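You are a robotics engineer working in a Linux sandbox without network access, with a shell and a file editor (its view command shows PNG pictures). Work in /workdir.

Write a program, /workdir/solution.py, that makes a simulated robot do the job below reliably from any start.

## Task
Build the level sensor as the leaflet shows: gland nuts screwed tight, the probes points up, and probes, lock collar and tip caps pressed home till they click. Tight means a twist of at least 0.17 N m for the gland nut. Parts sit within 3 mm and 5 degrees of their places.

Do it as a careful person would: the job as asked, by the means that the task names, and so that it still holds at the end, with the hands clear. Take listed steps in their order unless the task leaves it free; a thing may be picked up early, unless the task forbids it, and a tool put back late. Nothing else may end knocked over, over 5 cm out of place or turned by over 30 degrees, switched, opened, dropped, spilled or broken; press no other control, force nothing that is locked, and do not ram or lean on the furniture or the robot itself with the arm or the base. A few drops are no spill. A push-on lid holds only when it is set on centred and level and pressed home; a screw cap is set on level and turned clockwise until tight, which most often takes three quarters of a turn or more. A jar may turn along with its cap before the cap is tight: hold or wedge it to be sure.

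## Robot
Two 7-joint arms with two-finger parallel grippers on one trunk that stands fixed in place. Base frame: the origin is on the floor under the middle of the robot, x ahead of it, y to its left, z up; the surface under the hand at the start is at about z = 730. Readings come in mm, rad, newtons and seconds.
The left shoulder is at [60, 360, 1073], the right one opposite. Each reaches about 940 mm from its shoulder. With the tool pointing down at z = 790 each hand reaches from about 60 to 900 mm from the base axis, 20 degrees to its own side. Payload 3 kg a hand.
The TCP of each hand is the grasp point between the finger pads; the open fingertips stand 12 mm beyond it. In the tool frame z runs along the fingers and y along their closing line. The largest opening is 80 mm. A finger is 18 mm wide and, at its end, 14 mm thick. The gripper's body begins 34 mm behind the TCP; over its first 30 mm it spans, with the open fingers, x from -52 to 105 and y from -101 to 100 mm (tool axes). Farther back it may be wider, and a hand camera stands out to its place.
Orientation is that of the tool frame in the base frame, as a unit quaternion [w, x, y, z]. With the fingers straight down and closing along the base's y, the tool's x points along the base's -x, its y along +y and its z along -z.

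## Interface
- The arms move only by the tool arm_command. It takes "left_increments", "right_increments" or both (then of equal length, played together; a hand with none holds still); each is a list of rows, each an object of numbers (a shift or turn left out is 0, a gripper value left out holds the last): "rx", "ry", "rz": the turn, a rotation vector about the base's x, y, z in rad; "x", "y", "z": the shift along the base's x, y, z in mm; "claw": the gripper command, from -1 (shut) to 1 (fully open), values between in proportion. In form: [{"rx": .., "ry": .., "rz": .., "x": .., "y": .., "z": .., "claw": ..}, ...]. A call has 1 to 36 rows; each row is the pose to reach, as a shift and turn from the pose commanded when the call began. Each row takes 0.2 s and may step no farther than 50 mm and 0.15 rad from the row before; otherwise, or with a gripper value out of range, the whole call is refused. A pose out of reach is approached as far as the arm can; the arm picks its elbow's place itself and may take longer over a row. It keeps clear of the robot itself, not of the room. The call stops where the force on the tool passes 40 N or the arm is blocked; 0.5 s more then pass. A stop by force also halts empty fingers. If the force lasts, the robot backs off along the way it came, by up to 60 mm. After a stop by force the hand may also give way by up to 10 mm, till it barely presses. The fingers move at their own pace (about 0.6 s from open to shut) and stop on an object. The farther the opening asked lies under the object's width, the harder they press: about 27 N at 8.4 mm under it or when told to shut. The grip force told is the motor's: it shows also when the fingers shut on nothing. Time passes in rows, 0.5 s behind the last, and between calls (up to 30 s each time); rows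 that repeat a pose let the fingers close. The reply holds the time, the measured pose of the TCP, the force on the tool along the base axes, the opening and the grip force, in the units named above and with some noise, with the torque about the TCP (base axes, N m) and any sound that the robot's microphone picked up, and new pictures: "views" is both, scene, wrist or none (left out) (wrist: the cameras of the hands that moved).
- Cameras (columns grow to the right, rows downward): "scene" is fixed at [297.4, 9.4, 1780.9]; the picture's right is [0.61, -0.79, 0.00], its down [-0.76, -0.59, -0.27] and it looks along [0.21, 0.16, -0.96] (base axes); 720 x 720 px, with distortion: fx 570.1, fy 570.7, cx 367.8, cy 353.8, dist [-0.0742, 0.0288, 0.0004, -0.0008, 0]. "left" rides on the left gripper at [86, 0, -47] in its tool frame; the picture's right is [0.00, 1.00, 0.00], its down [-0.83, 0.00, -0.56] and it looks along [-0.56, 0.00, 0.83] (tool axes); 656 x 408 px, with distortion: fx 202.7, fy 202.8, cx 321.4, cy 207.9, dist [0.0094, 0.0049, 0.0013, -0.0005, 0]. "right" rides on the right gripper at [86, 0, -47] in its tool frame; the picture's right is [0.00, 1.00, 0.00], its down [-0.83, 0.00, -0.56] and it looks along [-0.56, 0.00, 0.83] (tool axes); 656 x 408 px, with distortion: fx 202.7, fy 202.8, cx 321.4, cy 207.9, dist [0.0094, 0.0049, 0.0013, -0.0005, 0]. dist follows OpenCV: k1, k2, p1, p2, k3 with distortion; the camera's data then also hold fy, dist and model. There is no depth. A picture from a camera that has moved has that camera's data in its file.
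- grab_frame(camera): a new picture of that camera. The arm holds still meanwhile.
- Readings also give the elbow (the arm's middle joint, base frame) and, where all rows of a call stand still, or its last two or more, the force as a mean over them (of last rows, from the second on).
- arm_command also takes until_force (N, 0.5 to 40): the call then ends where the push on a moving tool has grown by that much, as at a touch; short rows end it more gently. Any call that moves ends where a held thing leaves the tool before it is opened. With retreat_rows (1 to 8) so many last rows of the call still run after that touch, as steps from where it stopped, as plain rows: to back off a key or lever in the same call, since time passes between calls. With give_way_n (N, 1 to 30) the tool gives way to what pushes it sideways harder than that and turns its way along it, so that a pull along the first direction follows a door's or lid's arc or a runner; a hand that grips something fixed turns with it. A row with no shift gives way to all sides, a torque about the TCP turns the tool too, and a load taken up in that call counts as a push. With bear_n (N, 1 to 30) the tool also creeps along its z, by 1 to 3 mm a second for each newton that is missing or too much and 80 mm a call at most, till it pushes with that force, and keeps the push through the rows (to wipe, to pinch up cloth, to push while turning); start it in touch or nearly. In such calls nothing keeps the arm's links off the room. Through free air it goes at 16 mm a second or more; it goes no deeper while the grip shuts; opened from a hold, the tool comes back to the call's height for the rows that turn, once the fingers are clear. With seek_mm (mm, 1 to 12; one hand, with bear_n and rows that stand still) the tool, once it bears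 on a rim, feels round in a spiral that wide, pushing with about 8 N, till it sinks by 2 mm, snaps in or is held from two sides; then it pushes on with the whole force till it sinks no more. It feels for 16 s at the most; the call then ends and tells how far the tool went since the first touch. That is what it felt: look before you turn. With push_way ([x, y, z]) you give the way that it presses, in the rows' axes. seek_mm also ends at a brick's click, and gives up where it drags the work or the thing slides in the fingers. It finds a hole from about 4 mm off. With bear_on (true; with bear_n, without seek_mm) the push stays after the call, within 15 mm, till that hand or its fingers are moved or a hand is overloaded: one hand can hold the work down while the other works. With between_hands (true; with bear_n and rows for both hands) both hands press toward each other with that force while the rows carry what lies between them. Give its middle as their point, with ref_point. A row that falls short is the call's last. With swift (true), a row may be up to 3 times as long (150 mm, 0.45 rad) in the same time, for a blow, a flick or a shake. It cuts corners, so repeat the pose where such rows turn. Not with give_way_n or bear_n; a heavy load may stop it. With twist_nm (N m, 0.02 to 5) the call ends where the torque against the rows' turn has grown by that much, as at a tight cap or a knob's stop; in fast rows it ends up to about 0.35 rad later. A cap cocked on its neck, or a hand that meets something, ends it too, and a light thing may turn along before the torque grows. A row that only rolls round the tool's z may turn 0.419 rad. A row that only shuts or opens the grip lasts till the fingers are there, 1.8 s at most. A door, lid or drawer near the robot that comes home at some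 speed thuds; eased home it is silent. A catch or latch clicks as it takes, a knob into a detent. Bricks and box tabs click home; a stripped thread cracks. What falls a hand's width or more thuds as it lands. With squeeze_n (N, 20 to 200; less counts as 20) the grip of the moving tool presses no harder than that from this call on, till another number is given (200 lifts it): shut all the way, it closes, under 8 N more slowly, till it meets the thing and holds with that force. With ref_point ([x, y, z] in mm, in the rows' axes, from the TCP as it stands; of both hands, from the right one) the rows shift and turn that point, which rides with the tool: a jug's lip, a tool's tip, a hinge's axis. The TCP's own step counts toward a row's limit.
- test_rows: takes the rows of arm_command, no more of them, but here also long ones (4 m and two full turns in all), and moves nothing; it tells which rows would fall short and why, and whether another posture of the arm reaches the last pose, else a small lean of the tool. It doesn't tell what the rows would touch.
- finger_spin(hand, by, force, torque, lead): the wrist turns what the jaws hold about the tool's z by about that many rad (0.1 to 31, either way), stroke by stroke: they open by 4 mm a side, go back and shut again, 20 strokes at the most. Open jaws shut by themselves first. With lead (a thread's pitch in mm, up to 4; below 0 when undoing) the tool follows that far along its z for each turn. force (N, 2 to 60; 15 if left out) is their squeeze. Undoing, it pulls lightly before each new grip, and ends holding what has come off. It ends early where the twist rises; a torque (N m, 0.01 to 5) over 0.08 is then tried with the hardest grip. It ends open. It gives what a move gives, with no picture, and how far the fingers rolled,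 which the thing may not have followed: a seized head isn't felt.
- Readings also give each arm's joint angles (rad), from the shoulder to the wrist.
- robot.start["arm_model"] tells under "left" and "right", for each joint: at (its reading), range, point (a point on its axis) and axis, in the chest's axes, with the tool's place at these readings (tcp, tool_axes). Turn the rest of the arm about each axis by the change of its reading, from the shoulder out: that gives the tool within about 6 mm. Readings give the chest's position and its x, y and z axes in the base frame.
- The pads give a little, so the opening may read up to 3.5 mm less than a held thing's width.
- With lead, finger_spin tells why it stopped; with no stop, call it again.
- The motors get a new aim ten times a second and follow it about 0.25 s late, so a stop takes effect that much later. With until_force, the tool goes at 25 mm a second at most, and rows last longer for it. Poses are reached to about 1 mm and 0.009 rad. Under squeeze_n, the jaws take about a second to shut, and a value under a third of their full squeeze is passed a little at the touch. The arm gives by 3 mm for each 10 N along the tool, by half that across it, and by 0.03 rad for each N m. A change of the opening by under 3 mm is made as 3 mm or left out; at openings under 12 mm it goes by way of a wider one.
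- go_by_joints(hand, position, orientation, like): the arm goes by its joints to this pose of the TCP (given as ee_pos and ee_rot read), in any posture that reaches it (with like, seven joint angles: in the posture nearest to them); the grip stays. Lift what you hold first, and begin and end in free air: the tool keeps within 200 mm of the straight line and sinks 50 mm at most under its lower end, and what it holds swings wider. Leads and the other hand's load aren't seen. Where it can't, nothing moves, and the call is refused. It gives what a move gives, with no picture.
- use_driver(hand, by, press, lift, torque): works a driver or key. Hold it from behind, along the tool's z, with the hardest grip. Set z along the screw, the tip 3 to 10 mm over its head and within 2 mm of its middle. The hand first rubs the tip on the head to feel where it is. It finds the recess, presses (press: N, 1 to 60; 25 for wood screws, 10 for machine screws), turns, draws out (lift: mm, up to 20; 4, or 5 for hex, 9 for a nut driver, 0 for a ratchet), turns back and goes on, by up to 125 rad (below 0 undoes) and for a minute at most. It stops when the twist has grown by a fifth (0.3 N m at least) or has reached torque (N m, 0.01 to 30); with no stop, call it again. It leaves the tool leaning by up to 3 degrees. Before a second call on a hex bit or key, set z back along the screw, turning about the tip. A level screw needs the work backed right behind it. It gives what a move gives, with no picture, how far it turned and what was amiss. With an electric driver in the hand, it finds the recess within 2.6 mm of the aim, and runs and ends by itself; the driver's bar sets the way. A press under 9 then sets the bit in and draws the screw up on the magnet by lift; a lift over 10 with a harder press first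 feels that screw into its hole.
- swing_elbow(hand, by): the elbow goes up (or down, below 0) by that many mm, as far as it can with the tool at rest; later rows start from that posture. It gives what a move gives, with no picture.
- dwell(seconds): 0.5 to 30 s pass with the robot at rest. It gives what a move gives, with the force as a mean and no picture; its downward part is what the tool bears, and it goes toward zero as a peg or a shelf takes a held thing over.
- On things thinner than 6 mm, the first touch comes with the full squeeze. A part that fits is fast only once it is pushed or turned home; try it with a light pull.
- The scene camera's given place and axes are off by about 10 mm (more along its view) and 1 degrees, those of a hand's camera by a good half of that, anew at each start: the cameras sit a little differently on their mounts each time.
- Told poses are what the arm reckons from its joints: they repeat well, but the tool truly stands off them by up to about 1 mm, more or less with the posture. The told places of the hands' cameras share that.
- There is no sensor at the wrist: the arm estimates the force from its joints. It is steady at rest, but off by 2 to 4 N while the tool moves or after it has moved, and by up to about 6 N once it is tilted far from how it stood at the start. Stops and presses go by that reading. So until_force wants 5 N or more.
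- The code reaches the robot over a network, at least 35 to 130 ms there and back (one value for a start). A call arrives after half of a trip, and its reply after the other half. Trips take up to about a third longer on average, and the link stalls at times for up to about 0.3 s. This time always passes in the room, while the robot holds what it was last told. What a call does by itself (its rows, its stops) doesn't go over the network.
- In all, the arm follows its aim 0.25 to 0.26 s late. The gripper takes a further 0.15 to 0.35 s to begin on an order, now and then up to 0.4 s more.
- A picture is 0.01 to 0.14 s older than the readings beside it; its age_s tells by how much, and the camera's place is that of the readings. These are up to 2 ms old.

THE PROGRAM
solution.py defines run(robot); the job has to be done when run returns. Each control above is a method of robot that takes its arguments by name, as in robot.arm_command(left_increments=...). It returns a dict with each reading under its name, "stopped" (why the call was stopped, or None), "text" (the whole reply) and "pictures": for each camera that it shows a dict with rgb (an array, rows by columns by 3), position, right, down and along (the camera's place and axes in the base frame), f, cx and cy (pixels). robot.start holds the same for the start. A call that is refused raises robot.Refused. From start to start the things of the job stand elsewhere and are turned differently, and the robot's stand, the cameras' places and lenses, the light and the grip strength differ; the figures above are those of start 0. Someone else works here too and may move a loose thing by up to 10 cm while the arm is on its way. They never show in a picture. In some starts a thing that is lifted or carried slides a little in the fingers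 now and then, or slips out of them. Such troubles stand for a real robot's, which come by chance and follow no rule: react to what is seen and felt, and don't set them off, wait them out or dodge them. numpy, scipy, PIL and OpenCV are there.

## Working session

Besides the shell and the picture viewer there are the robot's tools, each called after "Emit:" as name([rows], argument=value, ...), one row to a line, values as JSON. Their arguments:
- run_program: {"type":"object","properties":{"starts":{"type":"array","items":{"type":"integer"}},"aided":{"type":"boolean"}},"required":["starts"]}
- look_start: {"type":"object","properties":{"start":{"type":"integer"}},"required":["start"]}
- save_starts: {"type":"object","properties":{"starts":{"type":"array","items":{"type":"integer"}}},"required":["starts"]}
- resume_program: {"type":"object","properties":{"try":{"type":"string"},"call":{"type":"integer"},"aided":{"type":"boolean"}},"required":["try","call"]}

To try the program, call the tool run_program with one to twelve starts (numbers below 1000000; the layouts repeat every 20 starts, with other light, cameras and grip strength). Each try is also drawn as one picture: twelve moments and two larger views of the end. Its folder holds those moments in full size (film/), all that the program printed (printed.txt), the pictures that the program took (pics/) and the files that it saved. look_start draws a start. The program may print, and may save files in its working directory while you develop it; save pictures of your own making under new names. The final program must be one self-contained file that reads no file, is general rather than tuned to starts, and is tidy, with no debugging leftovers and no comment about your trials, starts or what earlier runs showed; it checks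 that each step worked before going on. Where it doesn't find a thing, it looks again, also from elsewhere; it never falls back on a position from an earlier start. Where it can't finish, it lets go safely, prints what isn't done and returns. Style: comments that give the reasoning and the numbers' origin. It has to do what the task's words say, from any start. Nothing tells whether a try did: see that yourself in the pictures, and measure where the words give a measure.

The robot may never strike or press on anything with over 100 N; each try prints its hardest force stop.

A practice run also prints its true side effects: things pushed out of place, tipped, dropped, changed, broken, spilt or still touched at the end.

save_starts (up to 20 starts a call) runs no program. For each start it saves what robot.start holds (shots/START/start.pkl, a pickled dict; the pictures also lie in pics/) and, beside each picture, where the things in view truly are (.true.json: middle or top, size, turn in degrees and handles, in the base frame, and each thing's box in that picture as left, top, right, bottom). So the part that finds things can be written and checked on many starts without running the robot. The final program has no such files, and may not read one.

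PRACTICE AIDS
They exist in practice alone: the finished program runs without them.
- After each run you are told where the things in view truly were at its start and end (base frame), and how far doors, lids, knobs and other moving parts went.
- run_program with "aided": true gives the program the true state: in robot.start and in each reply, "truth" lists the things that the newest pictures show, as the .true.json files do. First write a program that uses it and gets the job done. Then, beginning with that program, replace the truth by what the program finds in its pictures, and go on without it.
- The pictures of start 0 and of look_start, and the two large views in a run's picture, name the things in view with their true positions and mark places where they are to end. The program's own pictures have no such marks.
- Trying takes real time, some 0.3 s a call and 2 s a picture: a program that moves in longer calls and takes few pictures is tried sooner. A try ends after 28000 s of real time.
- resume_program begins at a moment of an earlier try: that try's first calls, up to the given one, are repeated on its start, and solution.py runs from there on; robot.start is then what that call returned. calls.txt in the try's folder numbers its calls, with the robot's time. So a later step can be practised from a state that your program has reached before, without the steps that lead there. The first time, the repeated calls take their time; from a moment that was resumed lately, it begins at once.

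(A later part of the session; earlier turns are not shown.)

```bash
cd /workdir; grep  -v 'look\|swing' runs/024_start83/log.txt | awk '/^1138.2/{f=1} /^11[4-9]/{f=1} f' | head -70 | cut -c1-250
```

```text
1156.4 #650   ends 1.42 probe [522.7 197.6 732. ] t90 err [-0.3  0.6  0. ] truetilt 90 flip
1163.6 #657   track True [468.5 107.9 730. ] -0.3
1163.6 #657   found_in None clicks 0 0
1163.6 #657   plan left probe 24 138
1163.6 #657   plan right probe 12 144
1163.6 #657   pick probe [522.7 197.6 732. ] t90 
1172.6 #662     fit(pick) 0.45 probe d [ 0.3 -0.7  0. ] 
1175.8 #666     arm_command 8 [585.9, 211.0, 742.2] [3.0, 1.0, 1.2] 16.6 stopped in row 7 (left hand): TOUCH  
1179.5 #667   take probe [522.9 196.9 732. ] t90 left gap 2.8 stance [585.9 211.  742.2] 13 -0 -0 grip [-34.9   0.   10.3] up 90
1179.5 #667   set_down 
1186.2 #672     arm_command 6 [674.3, 54.0, 742.3] [3.3, -0.1, -1.3] 2.8 stopped in row 10 (left hand): TOUCH  
1190.1 #673   release [674.3  54.  742.2] -90 -0
1190.1 #673 == probe at the cable gland go 3 
1190.1 #673   found_in None clicks 0 0
1200.9 #684   best 0.56 probe [674.3 118.5 732. ] t90 err [0.3 0.5 0. ] truetilt 90
1212.3 #696   ends 1.43 probe [674.3 118.5 732. ] t90 err [0.3 0.5 0. ] truetilt 90 
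1212.3 #696   plan left probe 38 21
1212.3 #696   pick probe [674.3 118.5 732. ] t90 
1216.4 #700     fit(pick) 0.63 probe d [-0.6 -1.   0. ] 
1220.8 #703   take probe [674.5 117.5 732. ] t90 left gap 2.8 stance [674.6 123.3 742.4] -90 0 -0 grip [-105.3    0.    10.3] up 90
1220.8 #703   offer 
1226.1 #708     INJECTED DROP probe [514.6, 97.8, 918.1]
1231.0 #709 MISHAP in follow the left arm was stopped: INJECTED: the held thing left the tool
1231.0 #709 == probe at the cable gland go 4 
1231.0 #709   offer 
1234.1 #714   regard steady 0.29 z 0.00 free 0.00 dfoot [ 0.  -0.3  0.2] dlean -0.0 err [-0.9 -0.  38.8] truetilt 1
1234.1 #714 MISHAP in offer the probe hangs askew in the fingers
1234.1 #714 == probe at the cable gland go 5 
1234.1 #714   set_down 
1235.7 #717     arm_command 0 [575.4, 108.3, 894.9] [3.7, 2.1, -0.5] 0.0 stopped in row 6 (left hand): the held thing left the tool; the commanded pose is now the measured one  
1239.7 #718 MISHAP in follow the probe slipped out of the fingers
1239.7 #718 == probe at the cable gland go 6 
1239.7 #718   search probe [575.2 113.8 884.2] t34 {'everywhere': False}
1268.3 #739   best 0.10 probe [465.1 -74.3 747.5] t90 err [ -36.9 -222.3 -125.5] truetilt 1
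1268.3 #739   best 0.15 probe [557.2 -19.1 838.5] t0 err [  55.2 -167.1  -34.5] truetilt 1
1268.3 #739   best 0.24 probe [ 424.  -113.7  741. ] t90 err [ -78.  -261.7 -132. ] truetilt 1
1268.3 #739   best 0.21 probe [ 576.6 -120.9  801.4] t51 err [  74.6 -268.9  -71.6] truetilt 1
1268.3 #739   best 0.19 probe [435.6 126.9 803. ] t90 err [-66.4 -21.1 -70. ] truetilt 1
1268.3 #741     arm_command 0 [558.5, 134.6, 949.7] [3.6, 0.1, -0.1] 79.8 stopped in row 3 (left hand): the force on the tool passed its limit at 40 N (the readings are from after the stop); the commanded pose is now the mea  
1272.0 #741 MISHAP in follow the left arm was stopped: stopped in row 3 (left hand): the force on the tool passed its limit at 40 N (the readings are from after the stop); the commanded pose is now the measured one
1272.0 #741 == probe at the cable gland go 7 
1272.0 #743     arm_command 0 [540.1, 130.9, 935.4] [3.3, 2.2, 4.0] 79.8 stopped in row 3 (left hand): the force on the tool passed its limit at 55 N (the readings are from after the stop); the commanded pose is now the mea  
1273.6 #743 MISHAP in follow the left arm was stopped: stopped in row 3 (left hand): the force on the tool passed its limit at 55 N (the readings are from after the stop); the commanded pose is now the measured one
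1273.6 #743 == probe at the cable gland go 8 
1273.6 #745     arm_command 0 [534.1, 128.9, 930.0] [3.3, -1.0, -0.1] 79.8 stopped in row 3 (left hand): the force on the tool passed its limit at 43 N (the readings are from after the stop); the commanded pose is now the mea snap 
1275.1 #745 MISHAP in follow the left arm was stopped: stopped in row 3 (left hand): the force on the tool passed its limit at 43 N (the readings are from after the stop); the commanded pose is now the measured one
1275.1 #745 == probe at the cable gland go 9 
1275.1 #747     arm_command 0 [528.7, 126.9, 930.1] [3.8, -1.3, 1.0] 79.8 stopped in row 3 (left hand): the force on the tool passed its limit at 44 N (the readings are from after the stop); the commanded pose is now the mea  
1276.5 #747 MISHAP in follow the left arm was stopped: stopped in row 3 (left hand): the force on the tool passed its limit at 44 N (the readings are from after the stop); the commanded pose is now the measured one
1276.5 #747 == probe at the cable gland go 10 
1276.5 #749     arm_command 0 [524.9, 126.6, 930.1] [3.3, -1.2, 2.4] 79.8 stopped in row 2 (left hand): the force on the tool passed its limit at 44 N (the readings are from after the stop); the commanded pose is now the mea  
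1278.0 #749 MISHAP in follow the left arm was stopped: stopped in row 2 (left hand): the force on the tool passed its limit at 44 N (the readings are from after the stop); the commanded pose is now the measured one
1278.0 #749 == probe at the cable gland go 11 
1278.0 #751     arm_command 0 [523.0, 125.4, 930.0] [4.0, 0.8, 1.5] 79.8 stopped in row 2 (left hand): the force on the tool passed its limit at 43 N (the readings are from after the stop); the commanded pose is now the mea  
1279.4 #751 MISHAP in follow the left arm was stopped: stopped in row 2 (left hand): the force on the tool passed its limit at 43 N (the readings are from after the stop); the commanded pose is now the measured one
1279.4 #751 == probe at the cable gland go 12 
1279.4 #753     arm_command 0 [519.9, 125.0, 929.7] [4.4, 4.9, 5.4] 79.9 stopped in row 2 (left hand): the force on the tool passed its limit at 55 N (the readings are from after the stop); the commanded pose is now the mea  
1280.8 #753 MISHAP in follow the left arm was stopped: stopped in row 2 (left hand): the force on the tool passed its limit at 55 N (the readings are from after the stop); the commanded pose is now the measured one
1280.8 #753 == probe at the cable gland go 13 
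1280.8 #755     arm_command 0 [518.1, 124.7, 929.4] [4.5, 2.1, 3.9] 79.9 stopped in row 2 (left hand): the force on the tool passed its limit at 50 N (the readings are from after the stop); the commanded pose is now the mea  
1282.2 #755 MISHAP in follow the left arm was stopped: stopped in row 2 (left hand): the force on the tool passed its limit at 50 N (the readings are from after the stop); the commanded pose is now the measured one
1282.2 #755 == probe at the cable gland go 14 
1282.2 #757     arm_command 0 [517.3, 124.8, 929.3] [4.7, 0.8, 5.9] 79.9 stopped in row 2 (left hand): the force on the tool passed its limit at 44 N (the readings are from after the stop); the commanded pose is now the mea  
1283.7 #757 MISHAP in follow the left arm was stopped: stopped in row 2 (left hand): the force on the tool passed its limit at 44 N (the readings are from after the stop); the commanded pose is now the measured one
1283.7 #757 == probe at the cable gland go 15 
1283.7 #759     arm_command 0 [516.8, 124.5, 929.3] [4.0, 2.8, 5.6] 79.9 stopped in row 2 (left hand): the force on the tool passed its limit at 41 N (the readings are from after the stop); the commanded pose is now the mea  
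1285.1 #759 MISHAP in follow the left arm was stopped: stopped in row 2 (left hand): the force on the tool passed its limit at 41 N (the readings are from after the stop); the commanded pose is now the measured one
1285.1 #759 == probe at the cable gland go 16 
1285.1 #761     arm_command 0 [516.0, 125.0, 929.3] [4.4, 1.8, 5.5] 80.0 stopped in row 2 (left hand): the force on the tool passed its limit at 40 N (the readings are from after the stop); the commanded pose is now the mea  
1286.5 #761 MISHAP in follow the left arm was stopped: stopped in row 2 (left hand): the force on the tool passed its limit at 40 N (the readings are from after the stop); the commanded pose is now the measured one
```

View /workdir/runs/024_start83/film.png

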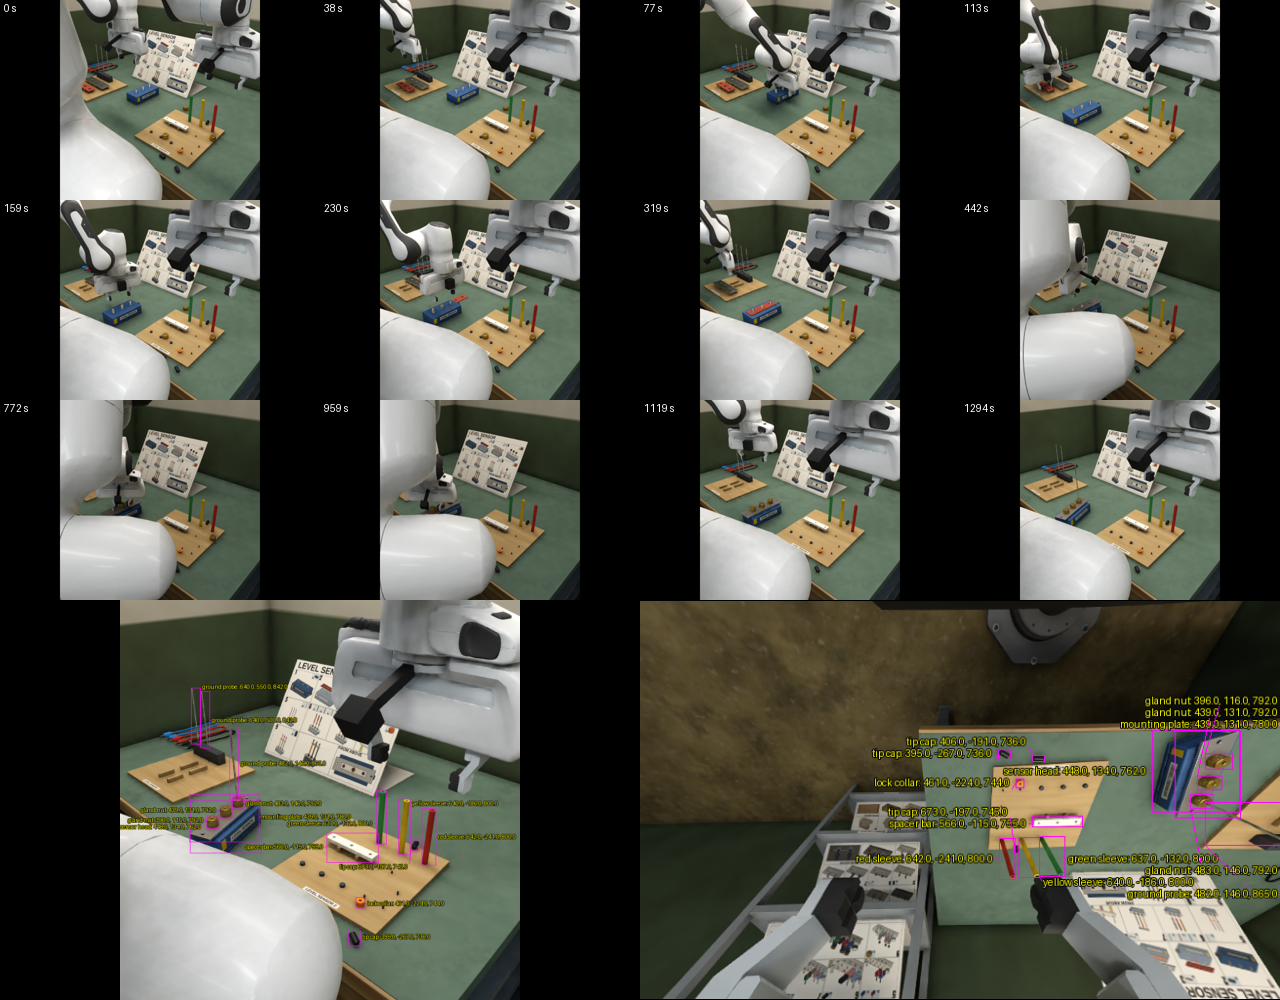

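```bash
cd /workdir; grep  -v 'look\|swing\|best 0.[0-3]' runs/024_start73/log.txt | awk '/INJECTED DROP spacer/{f=1} f' | head -60 | cut -c1-230; echo; echo ======; grep  -v 'look\|swing\|best 0.[0-3]' runs/024_start79/log.txt | awk '/== probe on the outer stud go 1/{f=1} f' | head -90 | cut -c1-200
```

```text
1170.1 #646     INJECTED DROP spacer bar [421.4, 187.9, 988.7]
1175.1 #647 MISHAP in follow the spacer bar slipped out of the fingers
1175.1 #647 == spacer bar go 1 
1175.1 #647   search spacer bar [421.5 187.9 982.4] t0 {'everywhere': False}
1207.0 #670   best 0.78 spacer bar [423.7 261.9 740.3] t88 err [-1.3 -0.1 -0.7] truetilt 90
1223.5 #680   best 0.78 spacer bar [424.4 261.  740.5] t88 err [-0.6 -1.  -0.5] truetilt 90
1231.4 #687   track True [420.5 172.2 730. ] -1.4
1231.4 #687   found_in None clicks 3 0
1231.4 #687   plan left spacer bar 0 inf
1231.4 #687   plan right spacer bar 0 inf
1231.4 #687   make_room spacer bar [424.4 261.  740.5] t88 
1231.4 #687   shove spacer bar [424.4 261.  740.5] t88 
1243.4 #695     arm_command 8 [426.0, 239.0, 750.1] [1.5, 0.7, -0.5] 0.0 stopped in row 6 (left hand): TOUCH  
1246.7 #696 MISHAP in make_room the spacer bar was hard to get at
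1246.7 #696 == spacer bar go 2 
1246.7 #696   search spacer bar [424.4 261.  740.5] t88 {'everywhere': False}
1280.7 #724   best 0.81 spacer bar [424.1 262.3 739.6] t86 err [-0.9 -0.7 -1.4] truetilt 90
1295.6 #733   best 0.77 spacer bar [424.4 261.8 740.6] t87 err [-0.6 -1.2 -0.4] truetilt 90
1303.6 #740   track True [422.5 170.1 730. ] -3.5
1303.6 #740   found_in None clicks 3 0
1303.6 #740   plan left spacer bar 0 inf
1303.6 #740   plan right spacer bar 0 inf
1303.6 #740   make_room spacer bar [424.4 261.8 740.6] t87 
1303.6 #740   shove spacer bar [424.4 261.8 740.6] t87 
1310.6 #743    test: right hand would fall short: row 9, 10, 11 (row 9: the arm would meet the other arm; short by 48.0 mm and 0.192 rad; another posture of the arm reaches the last pose)
1336.9 #757 MISHAP in make_room the spacer bar was hard to get at
1336.9 #757 == spacer bar go 3 
1336.9 #757   search spacer bar [424.4 261.8 740.6] t87 {'everywhere': False}
1336.9 #758    test: right hand would fall short: row 1, 2, 3 (row 1: the arm would meet the other arm; short by 95.0 mm and 0.0 rad; another posture of the arm reaches the last pose)
1336.9 #758   UNTANGLE right
1340.0 #760    test: right hand would fall short: row 1, 2, 3 (row 1: the arm would meet the other arm; short by 96.0 mm and 0.0 rad; another posture of the arm reaches the last pose)
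1340.0 #760 MISHAP in search the right arm found no way to where it has to go
1340.0 #760 == spacer bar go 4 
1340.0 #760   search spacer bar [424.4 261.8 740.6] t87 {'everywhere': False}
1340.0 #761    test: right hand would fall short: row 1, 2, 3, 4 (row 1: the arm would meet the other arm; short by 96.0 mm and 0.0 rad; another posture of the arm reaches the last pose)
1340.0 #761   UNTANGLE right
1340.9 #763    test: right hand would fall short: row 1, 2, 3, 4 (row 1: the arm would meet the other arm; short by 96.0 mm and 0.0 rad; another posture of the arm reaches the last pose)
1340.9 #763 MISHAP in search the right arm found no way to where it has to go
1340.9 #763 == spacer bar go 5 
1340.9 #763   search spacer bar [424.4 261.8 740.6] t87 {'everywhere': False}
1340.9 #764    test: right hand would fall short: row 1, 2, 3 (row 1: the arm would meet the other arm; short by 96.0 mm and 0.0 rad; another posture of the arm reaches the last pose)
1340.9 #764   UNTANGLE right
1341.8 #766    test: right hand would fall short: row 1, 2, 3 (row 1: the arm would meet the other arm; short by 96.0 mm and 0.0 rad; another posture of the arm reaches the last pose)
1341.8 #766 MISHAP in search the right arm found no way to where it has to go
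1341.8 #766 == spacer bar go 6 
1341.8 #766   search spacer bar [424.4 261.8 740.6] t87 {'everywhere': False}
1341.8 #767    test: right hand would fall short: row 1, 2 (row 1: the arm would meet the other arm; short by 97.0 mm and 0.0 rad; another posture of the arm reaches the last pose)
1341.8 #767   UNTANGLE right
1342.8 #769    test: right hand would fall short: row 1, 2 (row 1: the arm would meet the other arm; short by 97.0 mm and 0.0 rad; another posture of the arm reaches the last pose)
1342.8 #769 MISHAP in search the right arm found no way to where it has to go
1342.8 #769 == spacer bar go 7 
1342.8 #769   search spacer bar [424.4 261.8 740.6] t87 {'everywhere': False}
1342.8 #770    test: right hand would fall short: row 1, 2, 3 (row 1: the arm would meet the other arm; short by 96.0 mm and 0.0 rad; another posture of the arm reaches the last pose)
1342.8 #770   UNTANGLE right
1343.7 #772    test: right hand would fall short: row 1, 2, 3 (row 1: the arm would meet the other arm; short by 96.0 mm and 0.0 rad; another posture of the arm reaches the last pose)
1343.7 #772 MISHAP in search the right arm found no way to where it has to go
1343.7 #772 == spacer bar go 8 
1343.7 #772   search spacer bar [424.4 261.8 740.6] t87 {'everywhere': False}
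1343.7 #773    test: right hand would fall short: row 1, 2, 3, 4 (row 1: the arm would meet the other arm; short by 96.0 mm and 0.0 rad; another posture of the arm reaches the last pose)
1343.7 #773   UNTANGLE right

======
1435.7 #875 == probe on the outer stud go 1 
1435.7 #875   search probe [469.7 288.  732. ] t90 {'everywhere': False}
1463.6 #897   best 0.89 probe [471.  294.9 732. ] t90 err [ 0.  -1.1  0. ] truetilt 90
1482.3 #909   best 0.61 probe [471.3 295.1 732. ] t90 err [ 0.3 -0.9  0. ] truetilt 90
1512.6 #931   ends 1.41 probe [470.8 295.1 732. ] t90 err [-0.2 -0.9  0. ] truetilt 90 
1521.0 #938   track True [475.2 189.3 730. ] -179.9
1521.0 #938   found_in None clicks 2 0
1521.0 #938   plan left probe 0 inf
1521.0 #938   plan right probe 0 inf
1521.0 #938   make_room probe [470.8 295.1 732. ] t90 
1521.0 #938   shove probe [470.8 295.1 732. ] t90 
1530.5 #941    test: right hand would fall short: row 10, 11, 12 (row 10: the arm would meet the other arm; short by 44.0 mm and 0.192 rad; another posture of the arm reaches the last pose)
1546.1 #952     arm_command 8 [411.0, 290.9, 748.3] [-0.7, 1.1, 0.8] 0.0 stopped in row 6 (right hand): TOUCH  
1549.0 #953 MISHAP in make_room the probe was hard to get at
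1549.0 #953 == probe on the outer stud go 2 
1549.0 #953   search probe [470.8 295.1 732. ] t90 {'everywhere': False}
1579.6 #975   best 0.89 probe [470.8 295.  732. ] t90 err [-0.2 -1.   0. ] truetilt 90
1579.6 #975   best 0.54 probe [428.3 188.2 900.5] t0 err [-0.7 -1.8 35.5] truetilt 0
1596.9 #986   best 0.61 probe [471.1 295.  732. ] t90 err [ 0.1 -1.   0. ] truetilt 90
1624.5 #1005   ends 1.39 probe [471.1 295.  732. ] t90 err [ 0.1 -1.   0. ] truetilt 90 
1632.9 #1012   track True [475.4 189.4 730. ] -179.9
1632.9 #1012   found_in None clicks 2 0
1632.9 #1012   plan left probe 0 inf
1632.9 #1012   plan right probe 0 inf
1632.9 #1012   make_room probe [471.1 295.  732. ] t90 
1632.9 #1012   shove probe [471.1 295.  732. ] t90 
1664.3 #1024 MISHAP in make_room the probe was hard to get at
1664.3 #1024 == probe on the outer stud go 3 
1664.3 #1024   search probe [471.1 295.  732. ] t90 {'everywhere': False}
1664.3 #1025    test: right hand would fall short: row 1, 2 (row 1: the arm would meet the other arm; short by 76.0 mm and 0.0 rad; another posture of the arm reaches the last pose)
1664.3 #1025   UNTANGLE right
1669.7 #1028    test: right hand would fall short: row 1, 2 (row 1: the arm would meet the other arm; short by 60.0 mm and 0.0 rad; another posture of the arm reaches the last pose)
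1669.7 #1028 MISHAP in search the right arm found no way to where it has to go
1669.7 #1028 == probe on the outer stud go 4 
1669.7 #1028   search probe [471.1 295.  732. ] t90 {'everywhere': False}
1669.7 #1029    test: right hand would fall short: row 1, 2 (row 1: the arm would meet the other arm; short by 58.0 mm and 0.0 rad; another posture of the arm reaches the last pose)
1669.7 #1029   UNTANGLE right
1670.6 #1031    test: right hand would fall short: row 1, 2 (row 1: the arm would meet the other arm; short by 59.0 mm and 0.0 rad; another posture of the arm reaches the last pose)
1670.6 #1031 MISHAP in search the right arm found no way to where it has to go
1670.6 #1031 == probe on the outer stud go 5 
1670.6 #1031   search probe [471.1 295.  732. ] t90 {'everywhere': False}
1670.6 #1032    test: right hand would fall short: row 1, 2, 3 (row 1: the arm would meet the other arm; short by 61.0 mm and 0.0 rad; another posture of the arm reaches the last pose)
1670.6 #1032   UNTANGLE right
1671.6 #1034    test: right hand would fall short: row 1, 2, 3 (row 1: the arm would meet the other arm; short by 61.0 mm and 0.0 rad; another posture of the arm reaches the last pose)
1671.6 #1034 MISHAP in search the right arm found no way to where it has to go
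1671.6 #1034 == probe on the outer stud go 6 
1671.6 #1034   search probe [471.1 295.  732. ] t90 {'everywhere': False}
1671.6 #1035    test: right hand would fall short: row 1, 2 (row 1: the arm would meet the other arm; short by 60.0 mm and 0.0 rad; another posture of the arm reaches the last pose)
1671.6 #1035   UNTANGLE right
1672.6 #1037    test: right hand would fall short: row 1, 2 (row 1: the arm would meet the other arm; short by 60.0 mm and 0.0 rad; another posture of the arm reaches the last pose)
1672.6 #1037 MISHAP in search the right arm found no way to where it has to go
1672.6 #1037 == probe on the outer stud go 7 
1672.6 #1037   search probe [471.1 295.  732. ] t90 {'everywhere': False}
1672.6 #1038    test: right hand would fall short: row 1, 2 (row 1: the arm would meet the other arm; short by 50.0 mm and 0.0 rad; another posture of the arm reaches the last pose)
1672.6 #1038   UNTANGLE right
1673.5 #1040    test: right hand would fall short: row 1, 2 (row 1: the arm would meet the other arm; short by 50.0 mm and 0.0 rad; another posture of the arm reaches the last pose)
1673.5 #1040 MISHAP in search the right arm found no way to where it has to go
1673.5 #1040 == probe on the outer stud go 8 
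1673.5 #1040   search probe [471.1 295.  732. ] t90 {'everywhere': False}
1673.5 #1041    test: right hand would fall short: row 1, 2 (row 1: the arm would meet the other arm; short by 60.0 mm and 0.0 rad; another posture of the arm reaches the last pose)
1673.5 #1041   UNTANGLE right
1674.5 #1043    test: right hand would fall short: row 1, 2 (row 1: the arm would meet the other arm; short by 60.0 mm and 0.0 rad; another posture of the arm reaches the last pose)
1674.5 #1043 MISHAP in search the right arm found no way to where it has to go
1674.5 #1043 == probe on the outer stud go 9 
1674.5 #1043   search probe [471.1 295.  732. ] t90 {'everywhere': False}
1674.5 #1044    test: right hand would fall short: row 1, 2, 3 (row 1: the arm would meet the other arm; short by 60.0 mm and 0.0 rad; another posture of the arm reaches the last pose)
1674.5 #1044   UNTANGLE right
1675.4 #1046    test: right hand would fall short: row 1, 2, 3 (row 1: the arm would meet the other arm; short by 60.0 mm and 0.0 rad; another posture of the arm reaches the last pose)
1675.4 #1046 MISHAP in search the right arm found no way to where it has to go
1675.4 #1046 == probe on the outer stud go 10 
1675.4 #1046   search probe [471.1 295.  732. ] t90 {'everywhere': False}
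1675.4 #1047    test: right hand would fall short: row 1, 2 (row 1: the arm would meet the other arm; short by 60.0 mm and 0.0 rad; another posture of the arm reaches the last pose)
1675.4 #1047   UNTANGLE right
1676.4 #1049    test: right hand would fall short: row 1, 2 (row 1: the arm would meet the other arm; short by 60.0 mm and 0.0 rad; another posture of the arm reaches the last pose)
1676.4 #1049 MISHAP in search the right arm found no way to where it has to go
1676.4 #1049 == probe on the outer stud go 11 
1676.4 #1049   search probe [471.1 295.  732. ] t90 {'everywhere': False}
1676.4 #1050    test: right hand would fall short: row 1, 2 (row 1: the arm would meet the other arm; short by 59.0 mm and 0.0 rad; another posture of the arm reaches the last pose)
1676.4 #1050   UNTANGLE right
1677.3 #1052    test: right hand would fall short: row 1, 2 (row 1: the arm would meet the other arm; short by 59.0 mm and 0.0 rad; another posture of the arm reaches the last pose)
1677.3 #1052 MISHAP in search the right arm found no way to where it has to go
1677.3 #1052 == probe on the outer stud go 12 
1677.3 #1052   search probe [471.1 295.  732. ] t90 {'everywhere': False}
1677.3 #1053    test: right hand would fall short: row 1, 2 (row 1: the arm would meet the other arm; short by 61.0 mm and 0.0 rad; another posture of the arm reaches the last pose)
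1677.3 #1053   UNTANGLE right
1678.3 #1055    test: right hand would fall short: row 1, 2 (row 1: the arm would meet the other arm; short by 61.0 mm and 0.0 rad; another posture of the arm reaches the last pose)
1678.3 #1055 MISHAP in search the right arm found no way to where it has to go
1678.3 #1055 == probe on the outer stud go 13 
1678.3 #1055   search probe [471.1 295.  732. ] t90 {'everywhere': False}
1678.3 #1056    test: right hand would fall short: row 1, 2 (row 1: the arm would meet the other arm; short by 60.0 mm and 0.0 rad; another posture of the arm reaches the last pose)
```

```bash
cd /workdir; for r in 73 79 81; do echo == $r; grep -n 'shove' -B4 -A4 runs/024_start$r/log.txt | grep -v 'plan\|found_in\|make_room\|search\|MISHAP\|== \|^--' | cut -c1-175 | head -24; done
```

```text
== 73
388:1231.4 #687   shove spacer bar [424.4 261.  740.5] t88 
389-1243.4 #695     arm_command 8 [426.0, 239.0, 750.1] [1.5, 0.7, -0.5] 0.0 stopped in row 6 (left hand): TOUCH  
413:1303.6 #740   shove spacer bar [424.4 261.8 740.6] t87 
414-1310.6 #743    test: right hand would fall short: row 9, 10, 11 (row 9: the arm would meet the other arm; short by 48.0 mm and 0.192 rad; another posture of the arm reache
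415-1317.4 #747     swing_elbow 0 [366.1, 263.2, 988.6] [0.8, -0.3, 2.6] 0.0 None  
416-1320.3 #749     swing_elbow 0 [366.1, 263.1, 935.0] [0.8, -1.2, 2.6] 0.0 None  
417-1322.7 #751     swing_elbow 0 [365.6, 264.0, 882.7] [0.5, -0.4, 1.9] 0.0 None  
== 79
400:1219.3 #723   shove probe [478.4 279.2 732. ] t90 
401-1233.4 #731     arm_command 10 [491.4, 279.1, 748.8] [-0.2, -2.2, -1.3] 0.0 stopped in row 8 (left hand): TOUCH  
461-1412.8 #865   ends 1.43 probe [469.7 288.  732. ] t90 err [-0.3  0.   0. ] truetilt 90 
465:1412.8 #865   shove probe [469.7 288.  732. ] t90 
466-1433.1 #874     arm_command 10 [469.9, 290.3, 745.8] [1.4, -1.6, -0.5] 0.0 stopped in row 5 (left hand): TOUCH  
499:1521.0 #938   shove probe [470.8 295.1 732. ] t90 
500-1530.5 #941    test: right hand would fall short: row 10, 11, 12 (row 10: the arm would meet the other arm; short by 44.0 mm and 0.192 rad; another posture of the arm reac
501-1538.9 #946     swing_elbow 0 [410.7, 290.7, 929.3] [-0.4, 1.1, -0.2] 0.0 None  
502-1541.3 #948     swing_elbow 0 [411.3, 291.6, 875.8] [-0.5, 2.8, 0.2] 0.0 None  
503-1543.7 #950     swing_elbow 0 [410.4, 290.8, 821.0] [-0.2, 0.4, -0.5] 0.0 None  
536:1632.9 #1012   shove probe [471.1 295.  732. ] t90 
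540-1664.3 #1025    test: right hand would fall short: row 1, 2 (row 1: the arm would meet the other arm; short by 76.0 mm and 0.0 rad; another posture of the arm reaches the 
== 81
467:1378.5 #849   shove green sleeve [591.4 135.1 735.8] t90 
468-1387.9 #853     swing_elbow 0 [679.3, 145.1, 985.6] [0.2, 0.9, -1.0] 0.0 None  
469-1390.9 #855     swing_elbow 0 [678.3, 144.2, 929.8] [-0.3, 0.0, 1.3] 0.0 None  
470-1393.8 #857     swing_elbow 0 [678.3, 144.7, 876.9] [1.0, -0.9, -0.4] 0.0 None  
471-1396.3 #859     swing_elbow 0 [678.7, 145.3, 822.0] [1.1, -0.1, 0.2] 0.0 None  
498:1475.2 #913   shove green sleeve [573.5 133.7 735.8] t90 
502-1515.2 #928   look v161 left [ 446.9  403.3 1109.7] -0 0 q [-0.  -0.5 -0.1  2.5 -0.   1.2 -0.1]
524:1576.3 #972   shove green sleeve [557.5 131.4 735.8] t90 
527-1590.8 #975   look v172 left [ 509.3  163.3 1020.4] -105 0 q [-0.4 -0.2  0.8  2.3  0.1  0.9 -1.5]
528-1594.0 #978   look v173 left [ 538.6  174.8 1019.5] -30 -0 q [-0.5 -0.1  0.9  2.3  0.1  0.9 -0.2]
529-1594.0 #978   track True [516.6 187.2 730. ] 177.5
541:1622.2 #993   shove green sleeve [557.9 131.5 736.2] t91 
545-1665.4 #1008   look v177 right [ 408.7  -80.6 1109.4] -0 -0 q [ 1.  -0.3 -0.3  2.3 -0.1  1.1  0.8]
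568:1727.8 #1053   shove green sleeve [557.7 131.1 735.8] t90 
571-1742.9 #1056   look v188 left [ 509.2  162.9 1019.6] -105 -0 q [-0.9 -0.4  1.3  2.3  0.4  1.  -1.7]
572-1746.0 #1059     swing_elbow 0 [538.2, 176.0, 1019.6] [-0.2, -0.8, 0.6] 79.7 None  
573-1747.7 #1060   look v189 left [ 538.2  176.  1019.6] -30 -0 q [-0.7 -0.1  1.1  2.3  0.1  0.9 -0.2]
586:1775.0 #1075   shove green sleeve [557.7 131.5 735.8] t90 
589-1793.6 #1079   look v193 left [ 491.8  186.2 1018.7] -180 -0 q [-0.4 -0.2  0.7  2.4  0.2  0.9 -2.9]
590-1796.7 #1082   look v194 left [ 510.1  162.9 1020.1] -105 -0 q [-0.5 -0.2  0.9  2.3  0.2  0.9 -1.5]
591-1796.7 #1082   track True [516.6 187.5 730. ] 177.6
603:1826.1 #1097   shove green sleeve [557.7 131.5 735.8] t90 
606-1844.7 #1101   look v198 left [ 492.   186.9 1019.2] -180 0 q [ 0.2 -0.2  0.2  2.4  0.1  0.9 -2.8]
607-1847.8 #1104   look v199 left [ 510.   163.6 1019.6] -105 -0 q [ 0.1 -0.1  0.3  2.3  0.1  0.9 -1.5]
```

```bash
cd /workdir && wc -l src/*.py && cat src/00_head.py src/10_geometry.py
```

```text
     9 src/00_head.py
   124 src/10_geometry.py
   247 src/20_sight.py
   155 src/30_things.py
   331 src/40_scene.py
   320 src/50_hand.py
   243 src/60_survey.py
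   105 src/65_work.py
    91 src/68_holds.py
   520 src/70_job.py
  2145 total
"""Builds the level sensor as its leaflet shows.

The hand cameras are calibrated on the two boards, and every part is found by its
colour and measured by fitting its shape to the edges in several pictures. The head
is stood where both arms reach it, and each part is brought by the hand that has the
best way to it. Each step goes round the same loop - look, pick, measure in the
fingers, feel the way in, fasten - till pictures, clicks and twist show the part home.
A part that has slipped or has been moved is searched for and taken as it lies.
"""
import itertools
import re
from collections import namedtuple
from contextlib import suppress
from functools import lru_cache

import cv2
import numpy as np
from scipy.ndimage import map_coordinates, maximum_filter1d
from scipy.spatial.transform import Rotation

# ---------------------------------------------------------------------------
# Geometry. Lengths are in mm and angles in degrees; a pose is a 4 x 4 matrix.
# ---------------------------------------------------------------------------

UP = np.array([0., 0., 1.])
FINGERS_DOWN = np.diag([-1., 1., -1., 1.])


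def pose_of(place, rotation=np.eye(3)):
    pose = np.eye(4)
    pose[:3, :3], pose[:3, 3] = rotation, place
    return pose


def frame(place=(0, 0, 0), yaw=0., tilt=0., roll=0.):
    """The pose whose z axis leans by `tilt` toward the bearing `yaw`, and whose y axis rises by `roll`."""
    (cy, ct, cr), (sy, st, sr) = np.cos(np.radians([yaw, tilt, roll])), np.sin(np.radians([yaw, tilt, roll]))
    return pose_of(place, [[cy * ct - sy * sr * st, -sy * cr, cy * st + sy * sr * ct],
                           [sy * ct + cy * sr * st, cy * cr, sy * st - cy * sr * ct], [-cr * st, sr, cr * ct]])


def nudge(step):
    """The pose of a shift (mm) and a rotation vector (degrees)."""
    return pose_of(step[:3], cv2.Rodrigues(np.radians(step[3:6]))[0])


def inverse(pose):
    return pose_of(-pose[:3, 3] @ pose[:3, :3], pose[:3, :3].T)


def carry(pose, points):
    return np.asarray(points, float) @ pose[:3, :3].T + pose[:3, 3]


def unit(vectors):
    return vectors / (np.linalg.norm(vectors, axis=-1, keepdims=True) + 1e-9)


def bearing(vector):
    return np.degrees(np.arctan2(vector[1], vector[0]))


def heading(yaw):
    return frame(yaw=yaw)[:3, 0]


def tilt_of(pose):
    return np.degrees(np.arccos(np.clip(pose[2, 2], -1, 1)))


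def wrap(angle, period=360):
    return (angle + period / 2) % period - period / 2


def apart(a, b):
    """The distance of two places as seen from above."""
    return np.hypot(a[0] - b[0], a[1] - b[1])


def spread(low, high, step):
    return np.linspace(low, high, int(np.ceil(abs(high - low) / step)) + 1)


def block(xs, ys, zs, step=1e9):
    """Points on the edges and faces of a box, at most `step` apart."""
    grid = np.stack(np.meshgrid(*[spread(*ends, step) for ends in (xs, ys, zs)]), -1).reshape(-1, 3)
    return grid[((grid == grid.min(0)) | (grid == grid.max(0))).any(1)]


def slab(length, width, zs, at=(0, 0), step=1e9):
    return block((-length / 2, length / 2), (-width / 2, width / 2), zs, step) + (*at, 0)


def lathe(profile, at=(0, 0), sides=20):
    """Points on a body of revolution with this profile of (radius, height)."""
    angles = np.arange(sides) * 2 * np.pi / sides
    return np.vstack([np.c_[at[0] + r * np.cos(angles), at[1] + r * np.sin(angles), np.full(sides, z)]
                      for r, z in profile])


def rod(radius, zs, at=(0, 0), sides=12):
    return lathe([(radius, z) for z in zs], at, sides)


class Stance(namedtuple('Stance', 'place yaw lean roll', defaults=(0., 0.))):
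    """A pose of the TCP. The camera looks along `yaw`, a positive `lean` raises it, and `roll` is the
    slope of the closing line. Unlike a matrix, the yaw keeps count of whole turns, as the wrist has to."""

    @staticmethod
    def of(tool):
        return Stance(tool[:3, 3], bearing(tool[:3, 1]) - 90,
                      *np.degrees([np.arctan2(tool[2, 0], -tool[2, 2]), np.arcsin(np.clip(tool[2, 1], -1, 1))]))

    @property
    def pose(self):
        return frame(*self) @ FINGERS_DOWN

    def shifted(self, step):
        return self._replace(place=self.place + step)

    def raised(self, by):
        return self.shifted(UP * by)


def path_through(stances, shift, turn):
    """The way through these stances in even steps of at most `shift` and `turn`, without its start."""
    table = np.array([[*stance.place, *stance[1:]] for stance in stances])
    shifts, turns = np.linalg.norm(np.diff(table, axis=0).reshape(-1, 2, 3), axis=2).T
    ends = np.cumsum([0, *np.maximum(shifts / shift, turns / turn) + 1e-9])
    steps = np.array([np.interp(spread(0, ends[-1], 1)[1:], ends, column) for column in table.T]).T
    return [Stance(step[:3], *step[3:]) for step in steps]
```

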